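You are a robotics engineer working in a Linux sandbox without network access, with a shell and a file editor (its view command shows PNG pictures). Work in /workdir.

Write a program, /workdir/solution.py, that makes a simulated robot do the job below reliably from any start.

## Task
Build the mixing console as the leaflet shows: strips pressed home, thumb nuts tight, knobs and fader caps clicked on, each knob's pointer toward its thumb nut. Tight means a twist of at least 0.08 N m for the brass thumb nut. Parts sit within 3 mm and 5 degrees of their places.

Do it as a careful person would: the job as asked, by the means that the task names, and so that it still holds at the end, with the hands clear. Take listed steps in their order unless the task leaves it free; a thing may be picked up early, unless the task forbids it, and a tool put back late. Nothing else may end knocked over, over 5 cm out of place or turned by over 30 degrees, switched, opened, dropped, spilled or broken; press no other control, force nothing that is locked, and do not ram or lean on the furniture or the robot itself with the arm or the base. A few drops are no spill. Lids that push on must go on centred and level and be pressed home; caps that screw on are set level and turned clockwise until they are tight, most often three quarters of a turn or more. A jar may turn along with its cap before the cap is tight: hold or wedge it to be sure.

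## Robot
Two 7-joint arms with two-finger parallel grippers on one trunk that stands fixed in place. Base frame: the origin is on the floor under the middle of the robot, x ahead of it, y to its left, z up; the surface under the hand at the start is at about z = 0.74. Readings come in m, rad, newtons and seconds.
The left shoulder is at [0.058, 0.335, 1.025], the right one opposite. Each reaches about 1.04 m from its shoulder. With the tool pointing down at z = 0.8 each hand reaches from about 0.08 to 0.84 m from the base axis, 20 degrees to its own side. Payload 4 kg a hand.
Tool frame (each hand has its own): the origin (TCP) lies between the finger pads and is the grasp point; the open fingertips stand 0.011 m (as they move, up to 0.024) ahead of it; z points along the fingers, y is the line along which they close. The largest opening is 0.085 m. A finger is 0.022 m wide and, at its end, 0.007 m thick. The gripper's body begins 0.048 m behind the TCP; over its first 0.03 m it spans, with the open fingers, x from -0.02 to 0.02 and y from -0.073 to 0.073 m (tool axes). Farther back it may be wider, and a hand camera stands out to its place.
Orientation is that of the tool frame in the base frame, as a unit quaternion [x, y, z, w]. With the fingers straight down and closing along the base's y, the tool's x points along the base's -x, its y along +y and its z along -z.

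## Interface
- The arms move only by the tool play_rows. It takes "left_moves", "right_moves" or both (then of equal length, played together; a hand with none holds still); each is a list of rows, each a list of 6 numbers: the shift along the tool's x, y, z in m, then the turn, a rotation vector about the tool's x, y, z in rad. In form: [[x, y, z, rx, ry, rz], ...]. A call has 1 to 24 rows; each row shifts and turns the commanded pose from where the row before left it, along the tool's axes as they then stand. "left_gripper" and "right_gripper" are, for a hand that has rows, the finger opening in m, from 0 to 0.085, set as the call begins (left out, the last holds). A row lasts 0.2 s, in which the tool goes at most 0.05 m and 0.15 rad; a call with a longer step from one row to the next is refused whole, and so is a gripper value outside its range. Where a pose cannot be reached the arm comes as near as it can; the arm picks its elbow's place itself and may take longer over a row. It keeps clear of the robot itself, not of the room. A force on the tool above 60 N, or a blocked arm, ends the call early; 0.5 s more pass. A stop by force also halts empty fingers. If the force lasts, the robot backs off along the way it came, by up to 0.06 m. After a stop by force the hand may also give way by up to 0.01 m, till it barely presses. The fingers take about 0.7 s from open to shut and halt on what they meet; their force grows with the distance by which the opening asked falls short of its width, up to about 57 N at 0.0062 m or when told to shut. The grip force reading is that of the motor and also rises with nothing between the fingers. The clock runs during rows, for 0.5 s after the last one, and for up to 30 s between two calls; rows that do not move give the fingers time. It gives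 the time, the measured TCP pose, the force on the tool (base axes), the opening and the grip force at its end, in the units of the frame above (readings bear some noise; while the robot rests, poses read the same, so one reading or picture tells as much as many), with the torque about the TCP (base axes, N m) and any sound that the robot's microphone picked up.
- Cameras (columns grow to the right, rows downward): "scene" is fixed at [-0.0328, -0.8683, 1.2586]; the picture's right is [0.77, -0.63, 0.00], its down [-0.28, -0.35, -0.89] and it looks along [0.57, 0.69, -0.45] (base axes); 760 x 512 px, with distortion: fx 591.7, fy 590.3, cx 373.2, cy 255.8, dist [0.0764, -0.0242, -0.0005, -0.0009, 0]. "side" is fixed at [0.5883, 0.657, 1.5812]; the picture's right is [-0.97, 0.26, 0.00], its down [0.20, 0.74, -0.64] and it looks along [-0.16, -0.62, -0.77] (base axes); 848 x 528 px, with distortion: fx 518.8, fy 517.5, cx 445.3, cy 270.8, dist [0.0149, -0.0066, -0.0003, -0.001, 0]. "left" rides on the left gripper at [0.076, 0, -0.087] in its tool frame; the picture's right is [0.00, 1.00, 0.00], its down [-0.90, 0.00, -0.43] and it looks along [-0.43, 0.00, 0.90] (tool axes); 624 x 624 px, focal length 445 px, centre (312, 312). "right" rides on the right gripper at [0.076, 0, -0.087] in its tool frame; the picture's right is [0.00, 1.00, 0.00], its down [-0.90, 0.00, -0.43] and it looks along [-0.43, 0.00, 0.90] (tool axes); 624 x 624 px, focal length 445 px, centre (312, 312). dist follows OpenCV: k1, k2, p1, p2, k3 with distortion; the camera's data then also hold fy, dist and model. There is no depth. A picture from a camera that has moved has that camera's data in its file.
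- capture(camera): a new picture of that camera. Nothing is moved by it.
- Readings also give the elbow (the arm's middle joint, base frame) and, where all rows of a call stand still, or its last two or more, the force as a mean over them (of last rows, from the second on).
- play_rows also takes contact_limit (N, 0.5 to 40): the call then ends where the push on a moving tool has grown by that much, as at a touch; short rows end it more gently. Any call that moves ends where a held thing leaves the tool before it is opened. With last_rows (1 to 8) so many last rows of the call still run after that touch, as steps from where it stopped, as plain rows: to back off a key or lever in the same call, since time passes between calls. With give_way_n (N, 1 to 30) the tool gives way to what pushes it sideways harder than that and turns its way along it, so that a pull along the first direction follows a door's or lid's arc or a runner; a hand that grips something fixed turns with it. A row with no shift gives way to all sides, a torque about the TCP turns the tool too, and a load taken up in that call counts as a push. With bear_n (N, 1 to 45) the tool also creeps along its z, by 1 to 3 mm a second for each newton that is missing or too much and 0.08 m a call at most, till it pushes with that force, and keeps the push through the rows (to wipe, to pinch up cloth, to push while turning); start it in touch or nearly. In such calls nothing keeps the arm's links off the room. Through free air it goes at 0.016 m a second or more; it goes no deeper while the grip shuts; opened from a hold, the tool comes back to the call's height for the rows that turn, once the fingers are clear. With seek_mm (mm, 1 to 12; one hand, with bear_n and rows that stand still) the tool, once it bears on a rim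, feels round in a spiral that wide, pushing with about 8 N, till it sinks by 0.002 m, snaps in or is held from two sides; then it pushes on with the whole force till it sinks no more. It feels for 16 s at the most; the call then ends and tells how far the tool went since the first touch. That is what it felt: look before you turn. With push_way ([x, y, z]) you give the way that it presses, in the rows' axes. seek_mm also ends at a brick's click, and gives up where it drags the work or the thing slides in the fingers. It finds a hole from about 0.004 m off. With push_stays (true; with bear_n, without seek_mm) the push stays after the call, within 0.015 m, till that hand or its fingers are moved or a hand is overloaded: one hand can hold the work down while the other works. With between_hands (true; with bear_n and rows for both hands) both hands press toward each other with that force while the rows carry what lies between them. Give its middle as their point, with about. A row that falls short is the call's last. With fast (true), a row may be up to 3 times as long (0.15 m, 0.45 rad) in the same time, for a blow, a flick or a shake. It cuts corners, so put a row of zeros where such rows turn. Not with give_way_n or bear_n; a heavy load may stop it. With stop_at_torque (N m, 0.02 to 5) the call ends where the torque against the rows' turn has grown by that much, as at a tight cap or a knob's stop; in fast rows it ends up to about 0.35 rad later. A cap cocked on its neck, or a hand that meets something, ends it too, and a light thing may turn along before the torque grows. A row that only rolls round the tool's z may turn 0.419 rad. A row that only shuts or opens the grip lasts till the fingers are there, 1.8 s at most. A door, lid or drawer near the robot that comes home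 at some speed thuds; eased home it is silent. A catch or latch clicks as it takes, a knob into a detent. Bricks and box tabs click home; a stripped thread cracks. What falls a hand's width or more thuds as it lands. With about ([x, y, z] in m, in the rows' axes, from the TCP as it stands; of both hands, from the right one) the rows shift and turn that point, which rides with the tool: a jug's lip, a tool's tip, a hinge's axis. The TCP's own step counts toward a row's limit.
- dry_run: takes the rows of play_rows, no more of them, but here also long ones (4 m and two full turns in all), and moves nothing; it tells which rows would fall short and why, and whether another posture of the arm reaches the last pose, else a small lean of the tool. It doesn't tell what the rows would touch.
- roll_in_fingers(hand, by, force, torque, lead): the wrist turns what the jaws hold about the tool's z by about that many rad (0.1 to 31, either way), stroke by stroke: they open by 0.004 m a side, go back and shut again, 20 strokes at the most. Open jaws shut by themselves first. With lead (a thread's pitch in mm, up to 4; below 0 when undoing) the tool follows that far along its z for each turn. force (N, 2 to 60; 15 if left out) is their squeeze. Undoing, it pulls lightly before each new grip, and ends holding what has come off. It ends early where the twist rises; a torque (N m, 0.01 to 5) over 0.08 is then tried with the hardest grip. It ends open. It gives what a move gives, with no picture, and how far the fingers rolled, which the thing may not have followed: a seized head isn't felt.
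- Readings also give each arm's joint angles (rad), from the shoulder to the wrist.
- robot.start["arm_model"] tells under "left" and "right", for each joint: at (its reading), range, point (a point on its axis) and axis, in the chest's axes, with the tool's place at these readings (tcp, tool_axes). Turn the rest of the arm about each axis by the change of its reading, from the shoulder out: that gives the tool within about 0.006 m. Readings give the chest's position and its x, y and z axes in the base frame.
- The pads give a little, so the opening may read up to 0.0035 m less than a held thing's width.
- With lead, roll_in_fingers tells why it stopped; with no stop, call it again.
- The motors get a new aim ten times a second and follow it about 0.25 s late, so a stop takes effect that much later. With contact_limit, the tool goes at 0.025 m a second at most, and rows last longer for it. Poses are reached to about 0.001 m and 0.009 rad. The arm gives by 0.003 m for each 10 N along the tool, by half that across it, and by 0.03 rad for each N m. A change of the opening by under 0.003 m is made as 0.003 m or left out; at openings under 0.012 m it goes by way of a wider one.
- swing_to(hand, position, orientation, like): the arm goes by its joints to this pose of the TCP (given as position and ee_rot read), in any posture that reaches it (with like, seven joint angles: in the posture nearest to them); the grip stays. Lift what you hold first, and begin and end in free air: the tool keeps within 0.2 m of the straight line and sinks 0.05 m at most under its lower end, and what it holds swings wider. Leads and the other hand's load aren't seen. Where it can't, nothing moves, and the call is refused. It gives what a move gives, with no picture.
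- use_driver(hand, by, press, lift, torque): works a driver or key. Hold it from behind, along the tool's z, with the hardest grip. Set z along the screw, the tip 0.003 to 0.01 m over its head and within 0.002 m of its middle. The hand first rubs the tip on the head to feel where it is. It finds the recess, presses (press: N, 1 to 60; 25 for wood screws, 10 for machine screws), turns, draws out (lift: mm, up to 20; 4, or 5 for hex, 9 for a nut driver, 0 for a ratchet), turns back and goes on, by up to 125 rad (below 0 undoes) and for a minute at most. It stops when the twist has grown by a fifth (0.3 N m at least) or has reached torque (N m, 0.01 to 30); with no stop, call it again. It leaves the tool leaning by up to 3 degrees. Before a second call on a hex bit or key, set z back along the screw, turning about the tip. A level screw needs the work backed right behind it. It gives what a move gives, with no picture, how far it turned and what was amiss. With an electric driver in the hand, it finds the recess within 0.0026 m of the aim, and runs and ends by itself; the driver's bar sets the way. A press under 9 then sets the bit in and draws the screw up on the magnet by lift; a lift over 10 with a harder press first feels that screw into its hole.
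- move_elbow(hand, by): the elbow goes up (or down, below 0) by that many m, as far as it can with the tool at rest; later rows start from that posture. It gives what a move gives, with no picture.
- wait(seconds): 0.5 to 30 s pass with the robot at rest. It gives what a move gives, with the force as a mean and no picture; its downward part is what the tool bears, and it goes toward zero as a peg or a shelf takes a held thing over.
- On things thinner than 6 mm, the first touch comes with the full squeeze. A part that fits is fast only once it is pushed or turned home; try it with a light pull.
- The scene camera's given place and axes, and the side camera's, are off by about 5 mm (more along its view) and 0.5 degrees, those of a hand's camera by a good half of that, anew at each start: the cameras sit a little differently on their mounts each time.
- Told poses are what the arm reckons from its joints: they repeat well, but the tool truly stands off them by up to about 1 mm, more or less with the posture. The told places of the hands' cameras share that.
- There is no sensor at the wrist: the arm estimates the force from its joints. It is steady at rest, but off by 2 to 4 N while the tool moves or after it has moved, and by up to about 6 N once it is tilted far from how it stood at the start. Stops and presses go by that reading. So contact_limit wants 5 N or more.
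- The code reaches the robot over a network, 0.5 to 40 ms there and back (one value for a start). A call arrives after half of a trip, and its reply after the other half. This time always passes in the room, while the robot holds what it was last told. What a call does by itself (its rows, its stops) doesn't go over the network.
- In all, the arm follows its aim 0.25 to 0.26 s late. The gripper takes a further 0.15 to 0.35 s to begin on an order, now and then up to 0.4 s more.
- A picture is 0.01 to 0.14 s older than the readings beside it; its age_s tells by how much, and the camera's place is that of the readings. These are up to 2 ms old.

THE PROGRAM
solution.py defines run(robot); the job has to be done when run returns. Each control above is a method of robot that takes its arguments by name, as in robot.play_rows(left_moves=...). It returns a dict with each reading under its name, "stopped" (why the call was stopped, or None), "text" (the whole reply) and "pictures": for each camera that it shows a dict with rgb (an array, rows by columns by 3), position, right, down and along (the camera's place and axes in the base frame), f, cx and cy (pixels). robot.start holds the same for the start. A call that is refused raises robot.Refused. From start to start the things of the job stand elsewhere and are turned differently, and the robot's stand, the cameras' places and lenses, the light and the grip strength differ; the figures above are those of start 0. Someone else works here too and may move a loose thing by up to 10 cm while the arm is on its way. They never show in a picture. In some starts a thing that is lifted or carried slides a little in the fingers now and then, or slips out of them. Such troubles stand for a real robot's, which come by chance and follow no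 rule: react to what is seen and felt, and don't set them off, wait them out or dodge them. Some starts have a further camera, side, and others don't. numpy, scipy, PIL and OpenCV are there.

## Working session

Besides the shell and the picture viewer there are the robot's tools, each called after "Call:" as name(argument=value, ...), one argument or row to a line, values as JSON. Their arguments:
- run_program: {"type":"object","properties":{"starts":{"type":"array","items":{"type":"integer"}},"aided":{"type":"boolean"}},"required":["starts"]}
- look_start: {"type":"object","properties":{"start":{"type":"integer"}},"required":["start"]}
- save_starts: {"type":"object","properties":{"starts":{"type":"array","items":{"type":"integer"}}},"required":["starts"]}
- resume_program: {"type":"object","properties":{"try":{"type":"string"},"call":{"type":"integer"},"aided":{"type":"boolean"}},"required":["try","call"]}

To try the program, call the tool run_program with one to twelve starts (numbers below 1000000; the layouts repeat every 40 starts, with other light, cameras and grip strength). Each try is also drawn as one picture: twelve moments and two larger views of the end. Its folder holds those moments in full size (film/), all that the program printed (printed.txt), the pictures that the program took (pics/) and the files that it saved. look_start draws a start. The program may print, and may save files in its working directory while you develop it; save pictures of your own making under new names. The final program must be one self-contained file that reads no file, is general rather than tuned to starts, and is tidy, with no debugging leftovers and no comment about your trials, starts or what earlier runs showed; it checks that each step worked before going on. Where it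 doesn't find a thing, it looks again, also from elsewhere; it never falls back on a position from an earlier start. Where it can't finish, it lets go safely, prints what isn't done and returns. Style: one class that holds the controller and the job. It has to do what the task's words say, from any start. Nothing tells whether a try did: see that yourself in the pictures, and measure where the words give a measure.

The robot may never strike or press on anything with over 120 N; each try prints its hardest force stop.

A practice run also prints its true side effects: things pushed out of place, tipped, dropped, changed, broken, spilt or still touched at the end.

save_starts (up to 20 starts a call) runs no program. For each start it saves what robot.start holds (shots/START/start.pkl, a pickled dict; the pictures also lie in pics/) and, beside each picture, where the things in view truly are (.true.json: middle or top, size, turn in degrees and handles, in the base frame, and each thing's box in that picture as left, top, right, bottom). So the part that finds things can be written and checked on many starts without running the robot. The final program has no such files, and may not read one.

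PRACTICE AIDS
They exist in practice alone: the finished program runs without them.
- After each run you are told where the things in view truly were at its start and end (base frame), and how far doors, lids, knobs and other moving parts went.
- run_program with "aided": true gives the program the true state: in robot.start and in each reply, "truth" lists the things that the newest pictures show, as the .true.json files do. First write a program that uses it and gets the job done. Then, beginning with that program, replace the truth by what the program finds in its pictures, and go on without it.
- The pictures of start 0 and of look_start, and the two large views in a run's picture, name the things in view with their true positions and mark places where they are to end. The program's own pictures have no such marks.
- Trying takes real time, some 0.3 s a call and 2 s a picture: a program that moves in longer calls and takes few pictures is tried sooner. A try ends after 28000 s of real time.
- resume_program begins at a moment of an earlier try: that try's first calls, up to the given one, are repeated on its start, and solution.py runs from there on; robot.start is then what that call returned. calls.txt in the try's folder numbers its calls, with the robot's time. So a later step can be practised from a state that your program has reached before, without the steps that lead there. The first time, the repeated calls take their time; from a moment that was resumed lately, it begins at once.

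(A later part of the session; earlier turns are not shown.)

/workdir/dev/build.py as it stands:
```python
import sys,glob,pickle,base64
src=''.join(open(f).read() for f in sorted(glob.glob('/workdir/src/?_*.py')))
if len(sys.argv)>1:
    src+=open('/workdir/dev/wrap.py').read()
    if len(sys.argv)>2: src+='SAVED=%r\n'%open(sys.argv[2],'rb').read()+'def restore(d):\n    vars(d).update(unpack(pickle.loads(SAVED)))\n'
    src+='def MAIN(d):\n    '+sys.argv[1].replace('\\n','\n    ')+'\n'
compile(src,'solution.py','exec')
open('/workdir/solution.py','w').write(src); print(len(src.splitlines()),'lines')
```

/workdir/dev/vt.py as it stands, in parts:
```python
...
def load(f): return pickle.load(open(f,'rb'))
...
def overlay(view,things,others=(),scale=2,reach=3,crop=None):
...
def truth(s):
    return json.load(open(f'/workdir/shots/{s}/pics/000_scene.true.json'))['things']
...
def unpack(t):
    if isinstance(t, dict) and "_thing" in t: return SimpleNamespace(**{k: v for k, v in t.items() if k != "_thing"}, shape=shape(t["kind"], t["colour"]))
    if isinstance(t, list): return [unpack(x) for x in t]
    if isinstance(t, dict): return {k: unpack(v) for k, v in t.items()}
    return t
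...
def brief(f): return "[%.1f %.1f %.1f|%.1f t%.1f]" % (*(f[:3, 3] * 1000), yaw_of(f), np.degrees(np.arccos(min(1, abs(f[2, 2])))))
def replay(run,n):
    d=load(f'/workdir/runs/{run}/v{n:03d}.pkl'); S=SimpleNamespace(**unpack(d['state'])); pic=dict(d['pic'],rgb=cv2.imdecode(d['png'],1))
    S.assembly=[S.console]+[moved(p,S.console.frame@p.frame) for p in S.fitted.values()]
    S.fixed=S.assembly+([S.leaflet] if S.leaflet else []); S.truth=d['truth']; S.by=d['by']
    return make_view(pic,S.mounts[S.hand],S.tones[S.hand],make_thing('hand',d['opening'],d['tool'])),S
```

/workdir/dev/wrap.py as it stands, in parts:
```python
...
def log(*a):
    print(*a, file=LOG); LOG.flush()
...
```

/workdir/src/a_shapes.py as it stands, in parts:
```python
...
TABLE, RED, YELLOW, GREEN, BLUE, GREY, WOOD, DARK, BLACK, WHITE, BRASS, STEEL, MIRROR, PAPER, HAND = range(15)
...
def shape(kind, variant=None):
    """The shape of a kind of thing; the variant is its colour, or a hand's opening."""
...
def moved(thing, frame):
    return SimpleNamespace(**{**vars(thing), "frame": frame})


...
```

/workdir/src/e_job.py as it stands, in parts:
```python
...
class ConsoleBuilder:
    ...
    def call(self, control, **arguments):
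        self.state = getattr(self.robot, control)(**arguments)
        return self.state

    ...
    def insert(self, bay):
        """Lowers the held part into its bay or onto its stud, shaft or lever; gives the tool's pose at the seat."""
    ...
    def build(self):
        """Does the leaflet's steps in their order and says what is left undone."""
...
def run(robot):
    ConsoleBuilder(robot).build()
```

```bash
cd /workdir; cat > dev/sh.py <<'E'
import sys,pickle,cv2,numpy as np
# usage: sh.py out cols scale run:n run:n ...
out,cols,scale=sys.argv[1],int(sys.argv[2]),float(sys.argv[3]); ims=[]
for a in sys.argv[4:]:
    r,n=a.split(':'); r=r if 'start' in r else r.replace('_','_start')
    for k in n.split(','):
        d=pickle.load(open(f'/workdir/runs/{r}/v{int(k):03d}.pkl','rb')); im=cv2.imdecode(d['png'],1)[:,:,::-1].copy()
        im=cv2.resize(im,None,fx=scale,fy=scale,interpolation=cv2.INTER_AREA); cv2.putText(im,f'{r} v{k} {d["by"]}',(4,14),0,0.45,(255,0,255),1); ims.append(im)
while len(ims)%cols: ims.append(ims[0]*0)
cv2.imwrite(out,np.vstack([np.hstack(ims[i:i+cols]) for i in range(0,len(ims),cols)]))
E
python3 dev/sh.py dev/m.png 3 0.7 014_0:54,55 014_7:31,32,35,36; grep -n -A3 "c29[3-6] \|c33[0-9] " runs/014_start0/calls.txt | head; sed -n '294,304p' runs/014_start23/log.txt | cut -c1-200
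```

```text
== bring nut blue call 240 real 977
 pick nut [645.4 -609.8 740.0|-0.0 t0.0] right tool [645.4 -609.8 769.7|180.0 t0.0] rest None
   c241 t889 r n15  [648.2 -610.0 841.0|-179.5 t0.3] w30.8 [-0.9  1.8 -0.9] q3 0.0 r-0.46 
   c242 PIC v042 examine
 REPLAN
   c243 t894 r n21  [644.4 -610.0 1000.3|34.3 t0.4] w85.1 [ 0.1  2.4 -1.6] q3 0.5 r1.96 
   c244 PIC v043 look_at
 pick nut [645.2 -610.4 740.0|-0.0 t0.0] right tool [645.2 -610.4 769.7|180.0 t0.0] rest None
   c245 t900 r n21  [645.0 -609.6 839.8|179.9 t0.4] w31.5 [-2.1  1.4  0.3] q3 0.0 r-0.45 
   c246 PIC v044 examine
 REPLAN
```

View /workdir/dev/m.png

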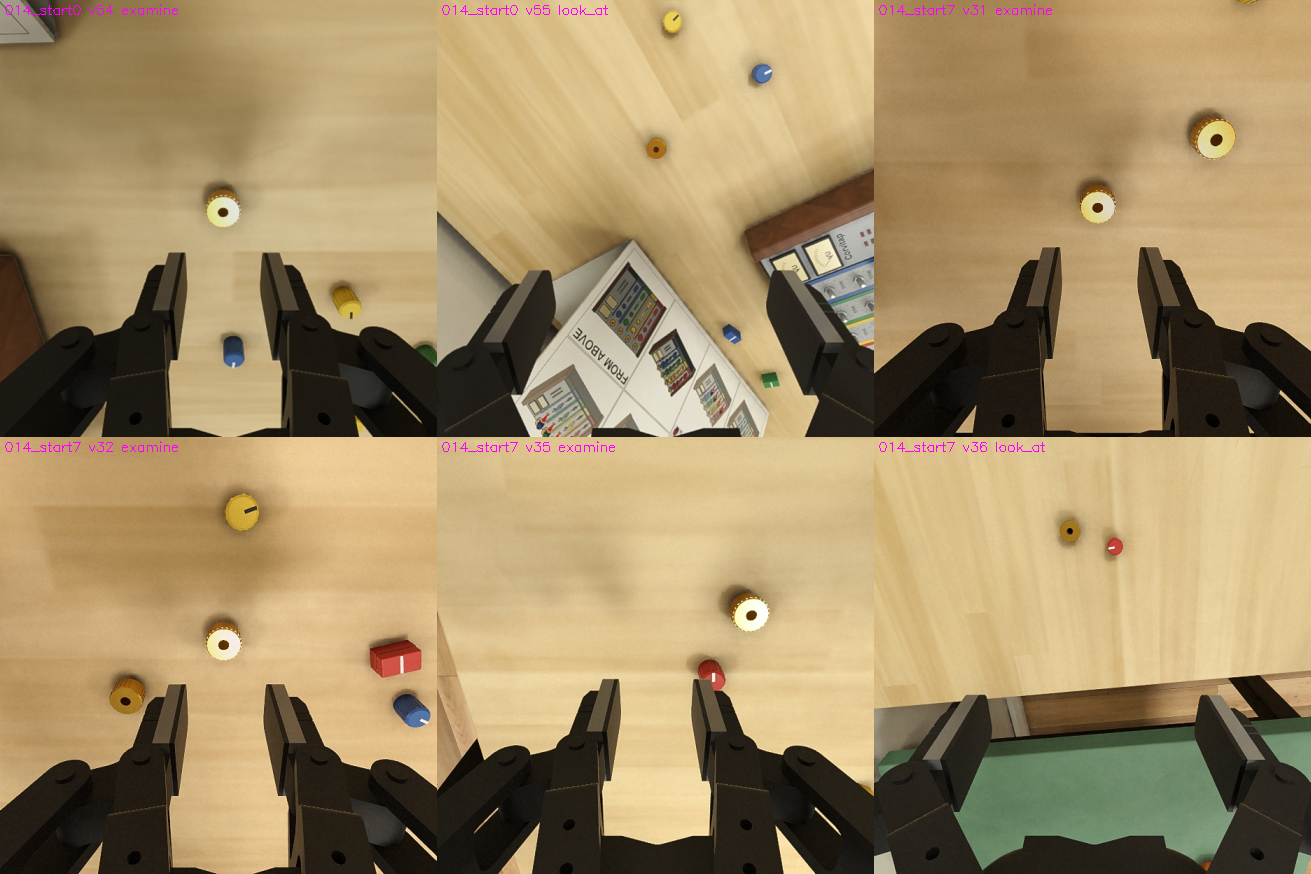

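```bash
cd /workdir; grep -n -B3 "held thing left" runs/014_start*/log.txt | cut -c1-210; head -5 runs/014_start0/calls.txt; sed -n '470,474p' runs/014_start0/calls.txt | cut -c1-300; ls runs/014_start0 | grep -v pkl; python3 - <<'E'
import pickle,numpy as np
np.set_printoptions(suppress=True,precision=3,linewidth=200)
st=pickle.load(open('/workdir/shots/0/start.pkl','rb'))
for h in ('left','right'):
    m=st['arm_model'][h]
    print(h,type(m)); print(m)
E
```

```text
runs/014_start23/log.txt-534-   c417 t1271 r n6 L [719.4 -509.7 767.6|-73.4 t0.2] w33.6 [-1.8  2.3  1.6] q3 0.3 r-2.24 
runs/014_start23/log.txt-535-   c418 t1272 r n1  [718.8 -509.0 767.8|-73.4 t0.3] w21.7 [-1.6  2.4  1. ] q3 0.3 r-2.24 
runs/014_start23/log.txt-536-   c419 t1272 r n1  [718.4 -509.6 788.0|-73.4 t0.2] w21.7 [-2.4  1.6  0.9] q3 0.3 r-2.24 
runs/014_start23/log.txt:537:   c420 t1274 r n20  [705.7 -396.0 862.3|-104.3 t0.2] w0.0 [-2.   1.3 -0.3] q3 0.4 r-1.59 ['heard: thud', 'stopped in row 7 (right hand): the held thing left the tool; the commanded
--
runs/014_start23/log.txt-1043-   c748 t1684 r n6 L [764.7 -444.4 769.5|-167.7 t22.2] w26.2 [-0.8  0.6 -0.8] q3 1.8 r0.27 
runs/014_start23/log.txt-1044-   c749 t1685 r n1  [764.6 -444.5 769.6|-167.7 t22.2] w14.0 [-0.7  0.6 -0.6] q3 1.8 r0.27 
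runs/014_start23/log.txt-1045-   c750 t1686 r n1  [764.9 -444.2 790.1|-167.6 t22.2] w14.0 [-1.1  1.6 -1.5] q3 1.7 r0.26 
runs/014_start23/log.txt:1046:   c751 t1689 r n12  [698.5 -426.6 800.6|-110.4 t21.9] w0.0 [-0.5  1.3  0.2] q3 1.5 r-0.94 ['stopped in row 12 (right hand): the held thing left the tool; the commanded pose is now
--
runs/014_start7/log.txt-214-   c174 t252 l n6 L [579.0 456.9 769.8|-179.8 t0.1] w32.4 [ 1.3 -1.7  0.7] q3 0.2 r0.37 
runs/014_start7/log.txt-215-   c175 t253 l n1  [578.9 456.9 769.7|-179.8 t0.1] w20.8 [ 1.2 -1.6  0.7] q3 0.2 r0.37 
runs/014_start7/log.txt-216-   c176 t254 l n1  [578.7 457.1 790.5|-179.8 t0.1] w20.8 [ 0.5 -3.3 -2.6] q3 0.2 r0.37 
runs/014_start7/log.txt:217:   c177 t257 l n15  [563.7 245.2 864.1|119.5 t0.5] w0.0 [-0.3 -1.6  0.1] q3 -0.1 r0.81 ['heard: thud', 'stopped in row 11 (left hand): the held thing left the tool; the commanded pos
--
runs/014_start7/log.txt-767-   c576 t1283 r n6 L [504.8 -428.7 768.8|105.3 t0.1] w26.8 [-0.5  0.1  4.3] q3 0.3 r0.76 
runs/014_start7/log.txt-768-   c577 t1284 r n1  [504.8 -428.8 768.8|105.3 t0.1] w14.0 [-0.7 -0.1  4.2] q3 0.3 r0.76 
runs/014_start7/log.txt-769-   c578 t1285 r n1  [504.6 -429.3 788.5|105.3 t0.1] w14.0 [-0.3 -0.5  1.5] q3 0.3 r0.77 
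runs/014_start7/log.txt:770:   c579 t1289 r n24  [463.1 -158.2 863.5|-133.2 t0.4] w0.0 [0.  0.9 1.7] q3 -0.2 r-0.28 ['heard: thud', 'stopped in row 19 (right hand): the held thing left the tool; the commanded p
1 0.1 s capture
2 2.0 s play_rows
3 2.0 s capture
4 4.1 s play_rows
5 4.1 s capture
470 1479.8 s play_rows
471 1480.7 s play_rows
472 1481.8 s play_rows
473 1482.7 s play_rows
474 1483.4 s play_rows
calls.txt
film
film.png
log.txt
pics
printed.txt
solution.py
left <class 'dict'>
{'at': [-0.3461, 0.32812, -1.02329, 1.45142, 0.27943, 1.51739, 2.47261], 'range': [[-3.05433, 3.05433], [-2.19911, 2.19911], [-3.05433, 3.05433], [0.03491, 2.53073], [-3.05433, 3.05433], [-2.04204, 2.04204], [-3.05433, 3.05433]], 'point': [[0.06, 0.33, -0.1284], [0.0582, 0.3351, 0.0], [0.1198, 0.3641, 0.1992], [0.1799, 0.3822, 0.4001], [0.3395, 0.2484, 0.3906], [0.4225, 0.1828, 0.3849], [0.4223, 0.1827, 0.2174]], 'axis': [[0.0, 0.0, -1.0], [-0.3393, 0.9407, 0.0], [0.3032, 0.1093, 0.9466], [0.5838, 0.7639, -0.2752], [0.7839, -0.6185, -0.0538], [0.6194, 0.7851, 0.0003], [-0.0001, 0.0005, -1.0]], 'slides': [False, False, False, False, False, False, False], 'tcp': [0.4223, 0.1828, 0.0754], 'tool_axes': [[-1.0, -0.0011, 0.0001], [-0.0011, 1.0, 0.0005], [-0.0001, 0.0005, -1.0]]}
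right <class 'dict'>
{'at': [-0.20525, 0.29845, -0.83915, 1.42803, 0.22113, 1.5118, 2.51659], 'range': [[-3.05433, 3.05433], [-2.19911, 2.19911], [-3.05433, 3.05433], [0.03491, 2.53073], [-3.05433, 3.05433], [-2.04204, 2.04204], [-3.05433, 3.05433]], 'point': [[0.06, -0.33, -0.1284], [0.0589, -0.3353, 0.0], [0.1182, -0.3541, 0.2011], [0.1751, -0.3616, 0.4036], [0.3404, -0.2349, 0.3928], [0.426, -0.1729, 0.3866], [0.426, -0.1727, 0.2192]], 'axis': [[0.0, 0.0, 1.0], [0.2038, 0.979, 0.0], [-0.2878, 0.0599, -0.9558], [-0.5602, 0.799, 0.2188], [-0.8098, -0.5838, 0.0584], [-0.5848, 0.8112, -0.0002], [-0.0006, -0.0001, 1.0]], 'slides': [False, False, False, False, False, False, False], 'tcp': [0.4261, -0.1727, 0.0771], 'tool_axes': [[-1.0, 0.0004, -0.0006], [0.0004, 1.0, 0.0001], [0.0006, 0.0001, -1.0]]}
```

```bash
cd /workdir; cat > /tmp/main.txt <<'E'
restore(d)
d.hand='right'
print(d.state['text'][:1500])
for i in range(3):
    r=d.call('move_elbow',hand='right',by=0.3); print(r['right_elbow'],r['right_joint angles'],r['time_s'],[l for l in r['text'].split('\\n') if not l.startswith(('left','right','chest'))])
E
python3 - <<'E'
import subprocess
m=open('/tmp/main.txt').read().strip().replace('\\\\n','@@').replace('\n','\\n').replace("split('@@')","splitlines()")
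print(subprocess.run(['python3','dev/build.py',m,'runs/014_start0/s0458.pkl'],capture_output=True,text=True))
E
```

```text
CompletedProcess(args=['python3', 'dev/build.py', "restore(d)\\nd.hand='right'\\nprint(d.state['text'][:1500])\\nfor i in range(3):\\n    r=d.call('move_elbow',hand='right',by=0.3); print(r['right_elbow'],r['right_joint angles'],r['time_s'],[l for l in r['text'].splitlines() if not l.startswith(('left','right','chest'))])", 'runs/014_start0/s0458.pkl'], returncode=0, stdout='1483 lines\n', stderr='')
```

Call:
resume_program(
  try="runs/014_start0",
  call=471,
)

```text
start 0: the program ran to its end; ended at 1483 s after 3 calls; force stops 0; side effects: mix yellow large is still touched; picture: runs/015_start0/film.png
truly, at the start (base frame, m): console frame middle [0.587, -0.094, 0.772], turned -89.0 degrees; red channel strip middle [0.434, -0.517, 0.76], turned 179.0 degrees; yellow channel strip middle [0.63, 0.101, 0.772], turned -89.0 degrees; green channel strip middle [0.419, 0.052, 0.76], turned 1.0 degrees; blue channel strip middle [0.626, -0.266, 0.772], turned -91.0 degrees; brass thumb nut middle [0.728, -0.361, 0.747], turned 172.0 degrees; brass thumb nut middle [0.556, -0.335, 0.747], turned -86.0 degrees; brass thumb nut middle [0.719, 0.194, 0.747], turned 16.0 degrees; brass thumb nut middle [0.614, 0.281, 0.747], turned 91.0 degrees; large red knob middle [0.436, 0.41, 0.749], turned -125.0 degrees; large yellow knob middle [0.519, -0.476, 0.749], turned 96.0 degrees; large green knob middle [0.447, -0.189, 0.749], turned -22.0 degrees; large blue knob middle [0.428, 0.354, 0.749], turned 124.0 degrees; small red knob middle [0.4, 0.23, 0.749], turned 87.0 degrees; small yellow knob middle [0.654, -0.451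, 0.749], turned 99.0 degrees; small green knob middle [0.594, -0.529, 0.749], turned -52.0 degrees
truly, at the end (base frame, m): console frame middle [0.587, -0.094, 0.772], turned -89.0 degrees; red channel strip middle [0.595, -0.003, 0.783], turned -89.0 degrees; yellow channel strip middle [0.595, -0.045, 0.783], turned -89.0 degrees; green channel strip middle [0.596, -0.087, 0.783], turned -89.0 degrees; blue channel strip middle [0.596, -0.129, 0.783], turned -89.0 degrees; brass thumb nut middle [0.672, -0.128, 0.801], turned 85.0 degrees; brass thumb nut middle [0.671, -0.002, 0.801], turned -175.0 degrees; brass thumb nut middle [0.671, -0.044, 0.801], turned -70.0 degrees; brass thumb nut middle [0.672, -0.086, 0.801], turned 10.0 degrees; large red knob middle [0.636, -0.003, 0.804], turned -89.0 degrees; large yellow knob middle [0.628, -0.081, 0.845], turned -103.0 degrees; large green knob middle [0.447, -0.189, 0.749], turned -22.0 degrees; large blue knob middle [0.428, 0.354, 0.749], turned 124.0 degrees; small red knob middle [0.4, 0.23, 0.749], turned 87.0 degrees; small yellow knob middle [0.654, -0.451, 0.749], turned 99.0 degrees; small green knob middle [0.594, -0.529, 0.749], turned -52.0 degrees
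time_s: 1480.7
left_position: [0.318, 0.5782, 1.0006]
left_ee_rot: [0.636, 0.772, -0.001, -0.001]
left_wrist_force: [-1.3, -0.1, -0.8]
left_moment: [-0.11, -0.38, 0.24]
left_width: 0.0304
left_grasp_force: 0.1
left_joint angles: [-0.216, 0.187, 0.66, 1.841, -0.124, 1.157, -0.845]
left_elbow: [0.1382, 0.354, 1.438]
right_position: [0.6271, -0.0815, 0.8638]
right_ee_rot: [0.374, 0.927, 0.004, 0.0]
right_wrist_force: [-0.9, -0.1, -0.3]
right_moment: [0.11, -0.23, 0.07]
right_width: 0.0221
right_grasp_force: 56.8
right_joint angles: [3.061, -1.281, 1.663, 1.094, 1.269, 1.614, 1.367]
right_elbow: [0.4609, -0.35, 1.1511]
right hand out of reach, approached as far as the arm can: row 2 (row 2: joint 1 at its end (1 is at the shoulder); short by 0.019 m and 0.122 rad)
right joints allow a turn about the tool's z of: [4.363, -1.571]
chest position: [-0.0, 0.0002, 1.0248]
chest axes: [[1.0, 0.0, 0.0], [0.0, 1.0, 0.0], [0.0, 0.0, 1.0]]
[0.4609, -0.35, 1.1511] [3.06, -1.281, 1.663, 1.094, 1.269, 1.614, 1.367] 1481.5 ['time_s: 1481.5']
[0.4609, -0.35, 1.1511] [3.061, -1.281, 1.663, 1.094, 1.269, 1.614, 1.367] 1482.3 ['time_s: 1482.3']
[0.4609, -0.35, 1.1511] [3.06, -1.281, 1.663, 1.094, 1.269, 1.614, 1.367] 1483.1 ['time_s: 1483.1']
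t 1483.1 real 1358 calls 461
```

```bash
cd /workdir; sed -n '83,150p' runs/014_start8/log.txt | cut -c1-200
```

```text
== bring strip yellow call 70 real 138
 pick strip [424.6 306.5 756.4|-2.9 t84.0] left tool [488.9 280.3 779.4|177.1 t24.0] rest [502.7 237.1 740.0|-120.0 t0.0]
   c71 t124 r n19  [319.4 -579.4 1001.7|100.1 t0.3] w15.2 [-0.7  1.3  0.3] q3 0.7 r0.47 
   c72 t130 l n20  [517.0 278.9 843.2|177.3 t24.0] w32.9 [2.4 0.9 1. ] q3 0.3 r0.10 
   c73 PIC v020 examine
      fit strip [  0.7   0.3  -0.4   0.8   1.1 -10.2] 295 0.71
   c74 t131 l n2  [507.1 279.5 819.6|176.6 t24.0] w32.9 [-0.7 -1.6  1.3] q3 0.3 r0.12 
   c75 t131 l n1  [498.8 279.5 799.1|176.4 t24.0] w32.9 [-0.8 -0.1  0.6] q3 0.3 r0.12 
   c76 t132 l n1  [498.7 279.8 799.3|176.5 t24.4] w32.9 [0.8 0.9 0.6] q3 0.3 r0.13 
   c77 t133 l n1  [498.0 279.2 799.6|176.6 t23.9] w32.9 [3.  0.  1.1] q3 0.3 r0.12 
   c78 t134 l n6 L [489.2 280.5 778.9|176.6 t24.0] w32.9 [ 4.  -1.3  0. ] q3 0.3 r0.13 
   c79 t136 l n1  [489.2 280.4 779.0|176.6 t24.0] w23.9 [ 3.9 -1.6  0.5] q3 0.3 r0.13 
   c80 t137 l n1  [489.5 280.5 798.7|176.5 t23.9] w23.9 [ 2.4 -0.6 -1.6] q3 0.3 r0.13 
   c81 t141 l n21  [490.8 262.6 837.1|60.2 t60.2] w23.9 [ 0.7 -2.1 -2.9] q3 -0.5 r2.40 
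   c82 PIC v021 set_down
      fit strip [-1.3  0.4 -0.9 -3.  16.1  3.1] 139 0.74
   c83 t142 l n1  [490.5 261.1 816.6|60.1 t59.1] w23.9 [ 3.4 -1.4 -0.6] q3 -0.5 r2.41 
   c84 t144 l n7 L [490.5 260.4 807.0|60.0 t59.1] w23.9 [ 2.2 -2.8  0.5] q3 -0.5 r2.42 ['stopped in row 7 (left hand): the force on the tool changed by as much as was asked; the commanded pose now li'
   c85 t146 l n1  [489.7 259.8 807.3|60.0 t59.1] w33.3 [ 2.6 -1.2  0.9] q3 -0.5 r2.42 
   c86 t146 l n1  [509.0 293.6 830.6|60.0 t59.0] w33.3 [ 2.  -2.5  0. ] q3 -0.4 r2.40 
 pick strip [502.7 237.1 740.0|-120.0 t0.0] left tool [482.8 248.6 811.3|150.0 t0.0] rest None
   c87 t150 l n16  [483.2 248.1 881.3|150.1 t0.1] w21.3 [ 1.7 -0.3  0.2] q3 0.2 r0.46 
   c88 PIC v022 examine
      fit strip [-0.4 -1.3  1.7  1.   0.4 -1.6] 255 0.74
   c89 t151 l n2  [482.6 248.1 857.4|150.1 t0.1] w21.3 [ 2.4 -1.8  1.3] q3 0.2 r0.47 
   c90 t152 l n1  [482.1 247.1 834.6|149.7 t0.4] w21.3 [2.5 1.  2.7] q3 0.2 r0.49 
   c91 t152 l n1  [482.0 246.8 835.6|149.7 t0.3] w21.3 [3.5 0.5 1.3] q3 0.2 r0.48 
   c92 t153 l n1  [482.8 247.4 834.7|150.2 t0.3] w21.3 [ 0.  -0.1  2.2] q3 0.2 r0.47 
   c93 t155 l n6 L [482.4 246.4 813.0|149.6 t0.3] w21.3 [1.4 0.2 1.1] q3 0.2 r0.49 
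   c94 t156 l n1  [482.2 246.4 812.5|149.6 t0.3] w6.8 [2.  0.5 2.6] q3 0.2 r0.49 
   c95 t157 l n1  [482.3 246.4 832.6|149.6 t0.3] w6.8 [ 1.   0.1 -2.4] q3 0.2 r0.48 
   c96 t159 l n8  [564.9 64.3 906.2|-177.5 t0.4] w6.8 [ 1.7 -1.7 -0.1] q3 0.3 r-0.35 
   c97 t161 l n7 L [563.2 64.7 865.1|-178.1 t0.3] w6.8 [ 2.2 -2.6 -0.9] q3 0.3 r-0.34 
   c98 PIC v023 aim
      fit console [ 0.9  0.1  1.   0.  -0.  -1.7] 232 0.73
      fit strip [ 0.3 -0.1  0.8  0.6 15.1  0.7] 148 0.73
  aim ('[564.9 64.0 822.5|-177.9 t0.9]', 'held', '[23.6 -0.1 71.6|-90.0 t0.9]')
   c99 t162 l n1  [565.4 63.8 865.5|-178.1 t0.8] w6.8 [ 0.6 -0.9 -2.3] q3 0.3 r-0.34 
   c100 t163 l n1  [564.5 64.7 864.4|-177.6 t1.2] w6.8 [ 1.5 -0.6 -0.8] q3 0.3 r-0.34 
   c101 t164 l n1  [565.1 63.8 865.4|-178.0 t1.0] w6.8 [-0.1 -1.3 -1.7] q3 0.3 r-0.33 
   c102 t165 l n11 L [565.4 63.1 861.4|-178.2 t1.2] w6.8 [2.7 0.4 0.5] q3 0.3 r-0.33 ['stopped in row 4 (left hand): the force on the tool changed by as much as was asked; the commanded pose now li']
   c103 PIC v024 aim
      fit console [-0.2 -0.1 -0.2  0.  -0.  -0.4] 217 0.70
      fit strip [-0.   0.1  0.7  0.7 -5.4 -0.5] 153 0.75
  aim ('[564.6 64.1 822.3|-177.9 t0.6]', 'held', '[23.4 -0.0 71.7|-90.0 t0.6]')
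   c104 t166 l n1  [565.2 63.1 863.7|-178.0 t1.1] w6.8 [ 0.8 -0.7 -2.3] q3 0.3 r-0.33 
   c105 t167 l n1  [564.6 64.9 864.8|-178.1 t0.3] w6.8 [ 1.6  0.2 -1. ] q3 0.3 r-0.34 
   c106 t168 l n1  [564.5 63.2 865.7|-178.1 t0.3] w6.8 [ 2.1  0.  -1.2] q3 0.3 r-0.34 
   c107 t168 l n1  [564.5 64.7 864.3|-177.6 t0.7] w6.8 [ 0.6 -1.1 -1.2] q3 0.3 r-0.34 
   c108 t170 l n11 L [565.2 64.2 861.5|-177.7 t1.1] w6.8 [ 1.4 -1.5 -0.1] q3 0.3 r-0.34 ['stopped in row 4 (left hand): the force on the tool changed by as much as was asked; the commanded pose now li
   c109 PIC v025 aim
      fit console [-0.   0.   0.1  0.   0.  -0.3] 216 0.71
      fit strip [-0.4 -0.4  0.5  0.7  6.3 -0.1] 150 0.75
  aim ('[565.2 63.8 822.8|-178.0 t0.9]', 'held', '[23.2 -0.4 72.0|-90.0 t0.9]')
   c110 t171 l n1  [564.6 64.4 864.3|-177.7 t0.6] w6.8 [ 1.5  0.3 -2.4] q3 0.3 r-0.34 
   c111 t172 l n1  [565.5 63.1 865.4|-178.2 t1.1] w6.8 [ 1.4 -0.9 -1.3] q3 0.3 r-0.33 
   c112 t173 l n11 L [566.0 62.9 861.3|-178.2 t1.1] w6.8 [ 1.8 -1.  -1.8] q3 0.3 r-0.33 ['stopped in row 4 (left hand): the force on the tool changed by as much as was asked; the commanded pose now li
   c113 PIC v026 aim
      fit console [ 0.3 -0.1  0.   0.  -0.   0.5] 212 0.69
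      fit strip [ -0.    0.1   0.8   0.5 -13.6  -0.3] 154 0.76
  aim ('[565.0 63.8 822.3|-178.0 t0.2]', 'held', '[22.7 -0.3 71.8|-90.0 t0.2]')
   c114 t174 l n1  [565.4 63.5 864.1|-178.2 t1.1] w6.8 [ 2.9 -1.9 -1.4] q3 0.3 r-0.33 
   c115 t175 l n1  [564.9 64.6 864.3|-177.7 t0.3] w6.8 [ 1.4 -1.1 -1.8] q3 0.3 r-0.34 
   c116 t176 l n1  [566.0 64.2 865.1|-177.7 t0.3] w6.8 [ 3.3 -0.4 -0.3] q3 0.3 r-0.35 
   c117 t176 l n1  [566.3 64.4 864.9|-178.3 t0.5] w6.8 [ 2.7 -1.3 -1. ] q3 0.3 r-0.33 
   c118 t177 l n11 L [565.8 64.1 861.7|-178.4 t0.4] w6.8 [ 1.3 -0.2 -1.5] q3 0.3 r-0.33 ['stopped in row 4 (left hand): the force on the tool changed by as much as was asked; the commanded pose now li
   c119 PIC v027 aim
      fit console [-0.3  0.   0.1  0.  -0.   0.2] 226 0.72
```

```bash
cd /workdir; grep -A0 -E "L \[|aim \(" runs/014_start8/log.txt | sed -n '14,44p' | cut -c1-110; python3 - <<'E'
import sys; sys.path.insert(0,'dev')
from vt import *
ims=[]
for n in (23,30):
    v,S=replay('014_start8',n)
    held=moved(S.held,v.hand.frame@S.held.frame)
    ims.append(overlay(v,S.assembly+[held],scale=1.3))
    print([ (t['name'],t.get('middle'),t.get('turn')) for t in (S.truth or [])][:4] if S.truth else None)
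cv2.imwrite('dev/m.png',np.hstack(ims))
E
```

```text
--
   c84 t144 l n7 L [490.5 260.4 807.0|60.0 t59.1] w23.9 [ 2.2 -2.8  0.5] q3 -0.5 r2.42 ['stopped in row 7 (lef
--
   c93 t155 l n6 L [482.4 246.4 813.0|149.6 t0.3] w21.3 [1.4 0.2 1.1] q3 0.2 r0.49 
--
   c97 t161 l n7 L [563.2 64.7 865.1|-178.1 t0.3] w6.8 [ 2.2 -2.6 -0.9] q3 0.3 r-0.34 
--
  aim ('[564.9 64.0 822.5|-177.9 t0.9]', 'held', '[23.6 -0.1 71.6|-90.0 t0.9]')
--
   c102 t165 l n11 L [565.4 63.1 861.4|-178.2 t1.2] w6.8 [2.7 0.4 0.5] q3 0.3 r-0.33 ['stopped in row 4 (left 
--
  aim ('[564.6 64.1 822.3|-177.9 t0.6]', 'held', '[23.4 -0.0 71.7|-90.0 t0.6]')
--
   c108 t170 l n11 L [565.2 64.2 861.5|-177.7 t1.1] w6.8 [ 1.4 -1.5 -0.1] q3 0.3 r-0.34 ['stopped in row 4 (le
--
  aim ('[565.2 63.8 822.8|-178.0 t0.9]', 'held', '[23.2 -0.4 72.0|-90.0 t0.9]')
--
   c112 t173 l n11 L [566.0 62.9 861.3|-178.2 t1.1] w6.8 [ 1.8 -1.  -1.8] q3 0.3 r-0.33 ['stopped in row 4 (le
--
  aim ('[565.0 63.8 822.3|-178.0 t0.2]', 'held', '[22.7 -0.3 71.8|-90.0 t0.2]')
--
   c118 t177 l n11 L [565.8 64.1 861.7|-178.4 t0.4] w6.8 [ 1.3 -0.2 -1.5] q3 0.3 r-0.33 ['stopped in row 4 (le
--
  aim ('[565.1 63.8 822.7|-178.0 t0.3]', 'held', '[22.5 -0.3 71.9|-90.0 t0.3]')
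--
   c124 t182 l n11 L [564.2 63.3 861.6|-178.4 t0.4] w6.8 [ 0.6 -1.2 -1.1] q3 0.3 r-0.34 ['stopped in row 4 (le
--
  aim ('[564.2 63.8 822.3|-177.9 t0.5]', 'held', '[22.2 -0.3 72.0|-90.0 t0.5]')
--
   c130 t187 l n11 L [565.6 63.2 861.7|-177.9 t0.4] w6.8 [ 0.9 -0.5 -1.5] q3 0.3 r-0.35 ['stopped in row 4 (le
--
[('console frame', None, None), ('red channel strip', None, None), ('yellow channel strip', None, None), ('green channel strip', None, None)]
[('console frame', None, None), ('red channel strip', None, None), ('yellow channel strip', None, None), ('green channel strip', None, None)]
```

View /workdir/dev/m.png

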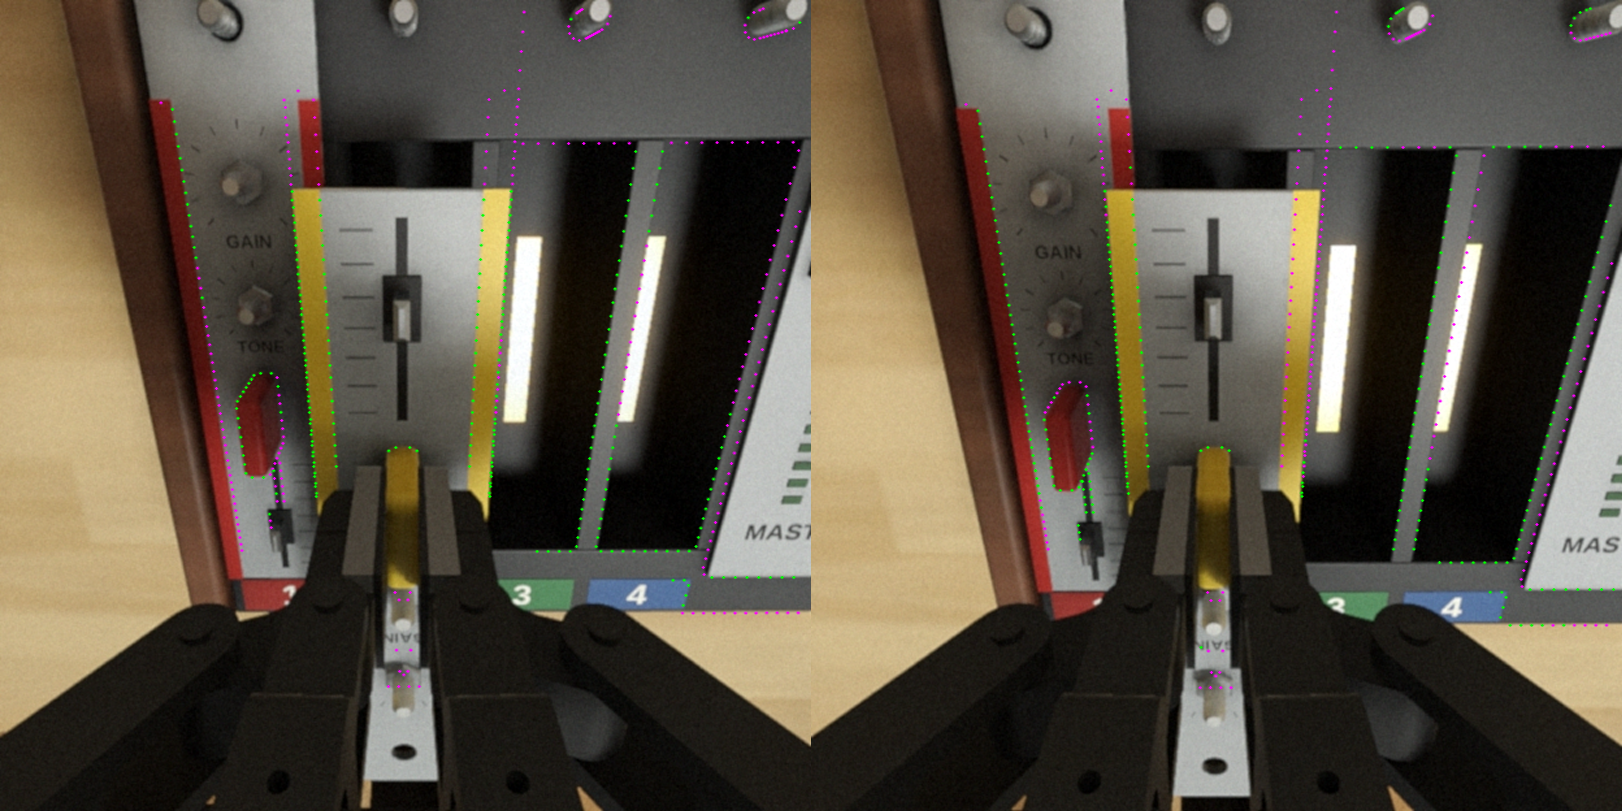

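```bash
cd /workdir; python3 - <<'E'
import sys; sys.path.insert(0,'dev')
from vt import *
ims=[]
for n in (20,22):
    v,S=replay('014_start8',n)
    st=[p for p in S.loose if p.kind=='strip' and p.colour==YELLOW][0]
    ims.append(overlay(v,[st],S.fixed,scale=0.9))
    print(brief(st.frame))
print(S.truth[2])
m=unpack(load('runs/014_start8/map.pkl'))
print([brief(p.frame) for p in m['loose'] if p.kind=='strip'])
print([ (t['name'],t) for t in truth(8)][2])
for n in (5,6,7,8):
    d=load(f'runs/014_start8/v{n:03d}.pkl'); im=cv2.imdecode(d['png'],1)[:,:,::-1]; ims.append(cv2.resize(im,ims[0].shape[:2]))
cv2.imwrite('dev/m.png',np.vstack([np.hstack(ims[:3]),np.hstack(ims[3:])]))
E
```

```text
[424.6 306.5 756.4|-2.9 t84.0]
[502.7 237.1 740.0|-120.0 t0.0]
{'name': 'yellow channel strip', 'centre': [0.462, 0.258, 0.772], 'size': [0.041, 0.18, 0.065], 'yaw': 60.0, 'tilt': 0, 'foot_top_z': [0.74, 0.805]}
['[768.8 8.1 756.4|2.9 t84.0]', '[424.6 306.5 756.4|-2.9 t84.0]', '[586.0 305.3 756.4|-160.8 t84.0]', '[557.1 -131.7 756.4|91.0 t84.0]']
('yellow channel strip', {'name': 'yellow channel strip', 'centre': [0.455, 0.259, 0.76], 'size': [0.041, 0.18, 0.065], 'yaw': 176.0, 'tilt': 84, 'foot_top_z': [0.736, 0.783], 'box': [360, 337, 455, 426]})
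```

View /workdir/dev/m.png

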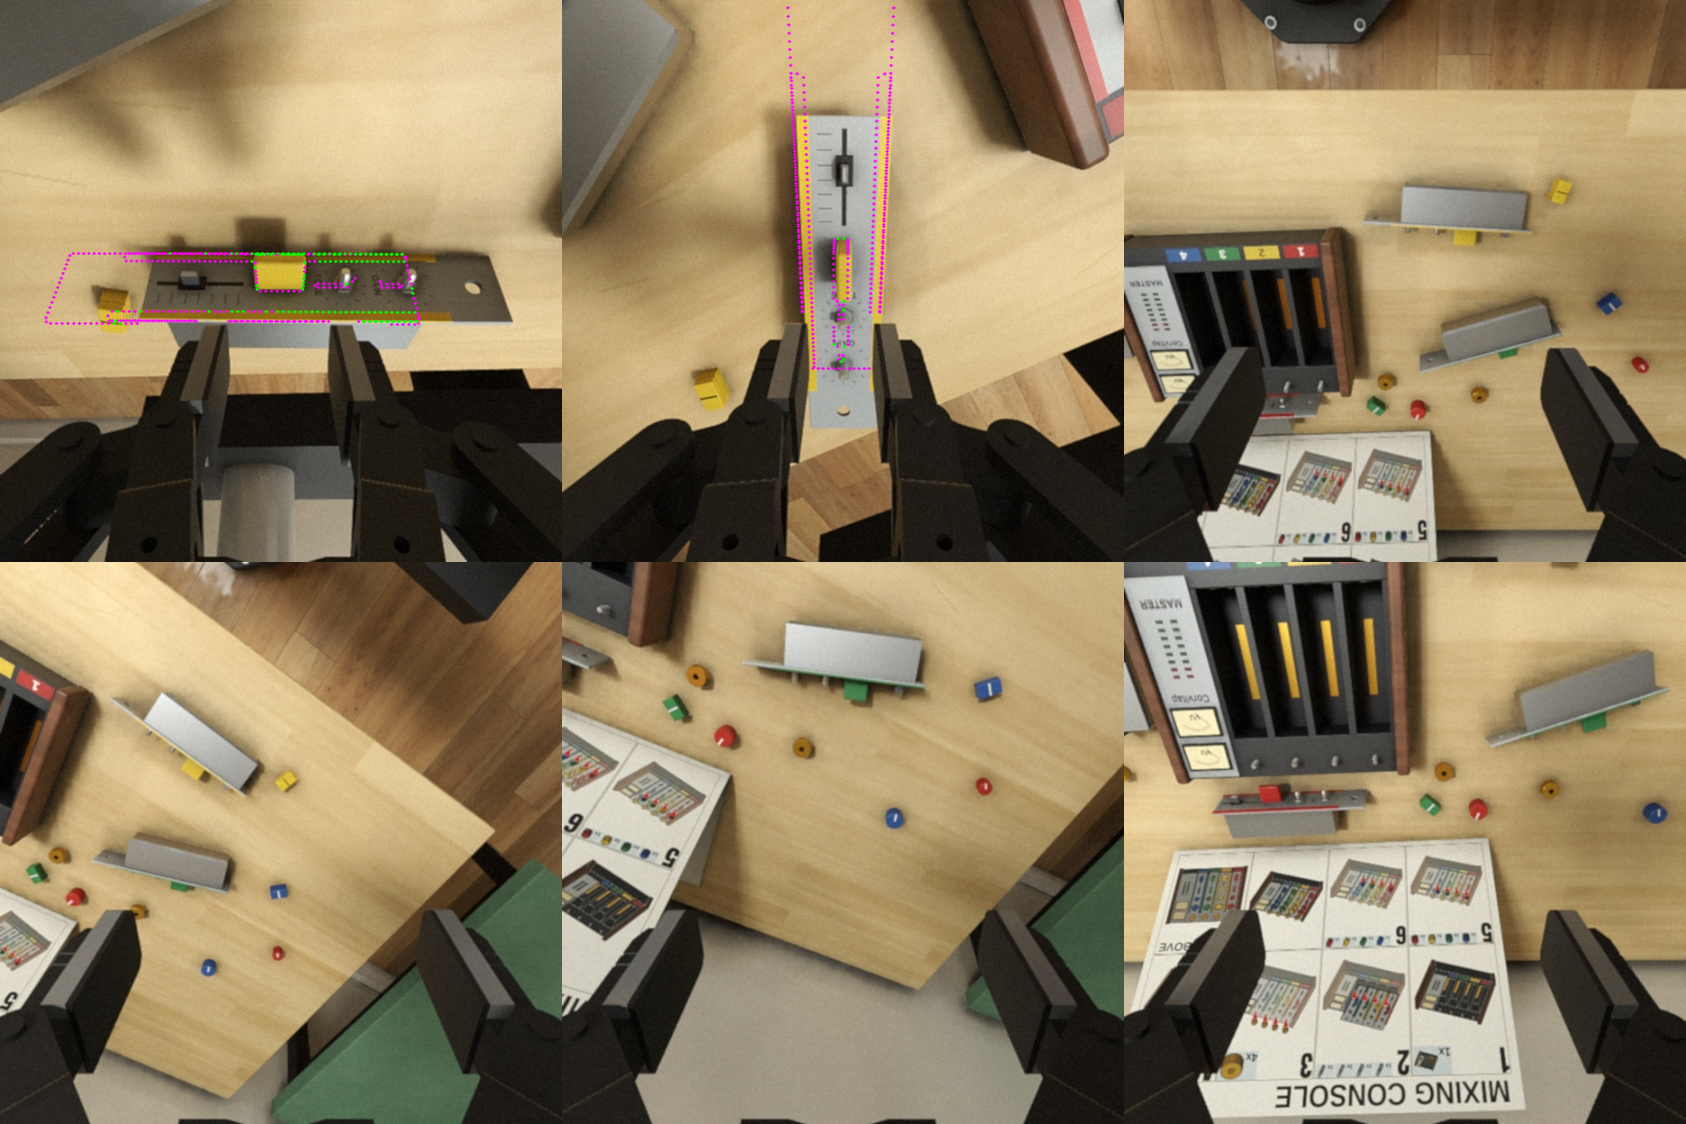

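```bash
cd /workdir; python3 - <<'E'
import sys; sys.path.insert(0,'dev')
from vt import *
def show(run,ns,key):
    for n in ns:
        d=load(f'runs/{run}/v{n:03d}.pkl')
        print(run,n,[(t['centre'],t.get('yaw'),t.get('tilt')) for t in d['truth'] if key in t['name']])
import re
def pics(run,lo,hi):
    return [int(m.group(2)) for m in re.finditer(r'c(\d+) PIC v(\d+)',open(f'runs/{run}/log.txt').read()) if lo<=int(m.group(1))<=hi]
show('014_start7',pics('014_start7',160,330)[:30:3],'nut')
show('014_start23',pics('014_start23',411,470)[:14:2],'large yellow')
print(pics('014_start7',570,600),pics('014_start23',421,470))
E
sed -n '773,800p' runs/014_start7/log.txt | cut -c1-170
```

```text
014_start7 30 [([0.517, -0.32, 0.747], -174.0, 0), ([0.477, -0.256, 0.747], -147.0, 0), ([0.577, 0.568, 0.747], 98.0, 0), ([0.58, 0.457, 0.747], -99.0, 0)]
014_start7 33 [([0.517, -0.32, 0.747], -174.0, 0), ([0.477, -0.256, 0.747], -147.0, 0), ([0.577, 0.568, 0.747], 98.0, 0), ([0.58, 0.457, 0.747], -99.0, 0)]
014_start7 36 [([0.517, -0.32, 0.747], -174.0, 0), ([0.477, -0.256, 0.747], -147.0, 0), ([0.593, 0.511, 0.747], 96.0, 0), ([0.567, 0.286, 0.747], -155.0, 0)]
014_start7 39 [([0.517, -0.32, 0.747], -174.0, 0), ([0.477, -0.256, 0.747], -147.0, 0), ([0.56, 0.151, 0.801], 20.0, 0), ([0.567, 0.286, 0.747], -155.0, 0)]
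014_start7 42 [([0.517, -0.32, 0.747], -174.0, 0), ([0.477, -0.256, 0.747], -147.0, 0), ([0.56, 0.151, 0.801], 20.0, 0), ([0.567, 0.286, 0.747], -155.0, 0)]
014_start7 45 [([0.517, -0.32, 0.747], -174.0, 0), ([0.477, -0.256, 0.747], -147.0, 0), ([0.56, 0.151, 0.801], 20.0, 0), ([0.567, 0.286, 0.747], -155.0, 0)]
014_start7 48 [([0.517, -0.32, 0.747], -174.0, 0), ([0.477, -0.256, 0.747], -147.0, 0), ([0.56, 0.151, 0.801], 20.0, 0), ([0.56, 0.109, 0.818], 117.0, 0)]
014_start7 51 [([0.517, -0.32, 0.747], -174.0, 0), ([0.477, -0.256, 0.747], -147.0, 0), ([0.56, 0.151, 0.801], 20.0, 0), ([0.561, 0.109, 0.801], 120.0, 0)]
014_start7 54 [([0.517, -0.32, 0.747], -174.0, 0), ([0.477, -0.256, 0.747], -147.0, 0), ([0.56, 0.151, 0.801], 20.0, 0), ([0.561, 0.109, 0.801], 120.0, 0)]
014_start7 57 [([0.517, -0.32, 0.747], -174.0, 0), ([0.477, -0.256, 0.747], -147.0, 0), ([0.56, 0.151, 0.801], 20.0, 0), ([0.561, 0.109, 0.801], 120.0, 0)]
014_start23 111 [([0.72, -0.511, 0.749], 46.0, 0)]
014_start23 113 [([0.524, -0.353, 0.75], -43.0, 90)]
014_start23 115 [([0.524, -0.353, 0.75], -43.0, 90)]
014_start23 117 [([0.524, -0.353, 0.75], -43.0, 90)]
014_start23 119 [([0.524, -0.353, 0.75], -43.0, 90)]
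014_start23 121 [([0.524, -0.353, 0.75], -43.0, 90)]
014_start23 123 [([0.524, -0.353, 0.75], -43.0, 90)]
[116, 117, 118, 119, 120, 121, 122, 123, 124] [113, 114, 115, 116, 117, 118, 119, 120, 121, 122, 123, 124, 125, 126, 127]
== bring cap red call 580 real 1445
   c581 t1295 r n16  [316.0 403.8 979.3|-109.2 t22.8] w84.8 [1.  1.1 2. ] q3 -0.3 r0.09 
   c582 PIC v117 look_at
   c583 t1301 r n24  [320.3 -578.9 997.3|132.0 t0.1] w84.8 [-1.1  3.2  2.8] q3 0.6 r-0.07 
   c584 t1303 r n1  [319.3 -579.6 997.4|132.0 t0.1] w84.8 [-0.7  3.1  2.5] q3 0.6 r-0.08 
   c585 t1306 l n9  [599.8 499.4 1000.0|-163.2 t0.2] w85.3 [-2.  -2.   1.9] q3 0.2 r0.10 
   c586 PIC v118 look_at
   c587 t1308 l n7  [775.6 484.6 988.3|-168.2 t17.1] w85.3 [-0.2 -0.8 -0.5] q3 0.2 r0.08 
   c588 PIC v119 look_at
   c589 t1311 l n9  [750.2 191.1 979.9|168.4 t22.8] w85.3 [-0.5 -2.2 -1. ] q3 0.1 r0.06 
   c590 PIC v120 look_at
   c591 t1313 l n6  [600.1 170.4 1000.5|162.9 t0.3] w85.3 [-0.3 -2.5  0. ] q3 0.1 r0.06 
   c592 PIC v121 look_at
   c593 t1316 l n8  [349.5 169.6 1000.1|150.3 t0.2] w85.3 [-1.  -1.5  0.5] q3 -0.0 r0.01 
   c594 PIC v122 look_at
   c595 t1318 l n10  [351.5 -170.3 1001.2|120.3 t0.3] w85.3 [-2.7 -2.   0. ] q3 -0.2 r-0.07 
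   c596 PIC v123 look_at
 pick cap [495.9 -190.5 740.0|30.0 t0.0] left tool [495.9 -190.5 768.3|120.0 t0.0] rest None
   c597 t1321 l n7  [497.0 -190.6 838.8|119.7 t0.3] w26.0 [-1.7 -2.   0. ] q3 -0.2 r0.12 
   c598 PIC v124 examine
      fit cap [ -0.2   0.2  -0.    0.   -0.  -48.7] 62 0.37
   c599 t1323 l n2  [493.9 -190.1 812.7|117.6 t0.4] w26.0 [-2.1 -1.9 -1.5] q3 -0.2 r0.15 
   c600 t1324 l n1  [494.4 -190.6 790.6|117.1 t0.3] w26.0 [-0.6 -0.4 -0.3] q3 -0.2 r0.15 
   c601 t1324 l n1  [495.2 -191.9 790.6|117.1 t0.5] w26.0 [-1.4 -2.6  1. ] q3 -0.2 r0.16 
   c602 t1325 l n1  [494.9 -190.3 790.4|117.3 t0.2] w26.0 [-1.1 -2.9 -1.8] q3 -0.2 r0.15 
   c603 t1327 l n6 L [494.3 -190.0 767.4|117.3 t0.2] w26.0 [ 0.  -3.  -0.2] q3 -0.2 r0.15 
   c604 t1328 l n1  [494.3 -190.3 768.7|117.3 t0.2] w15.9 [ 0.1 -3.2  0.3] q3 -0.2 r0.15 
   c605 t1329 l n1  [493.0 -190.3 787.8|117.3 t0.2] w15.9 [ 0.9 -1.8 -0.9] q3 -0.2 r0.15 
```

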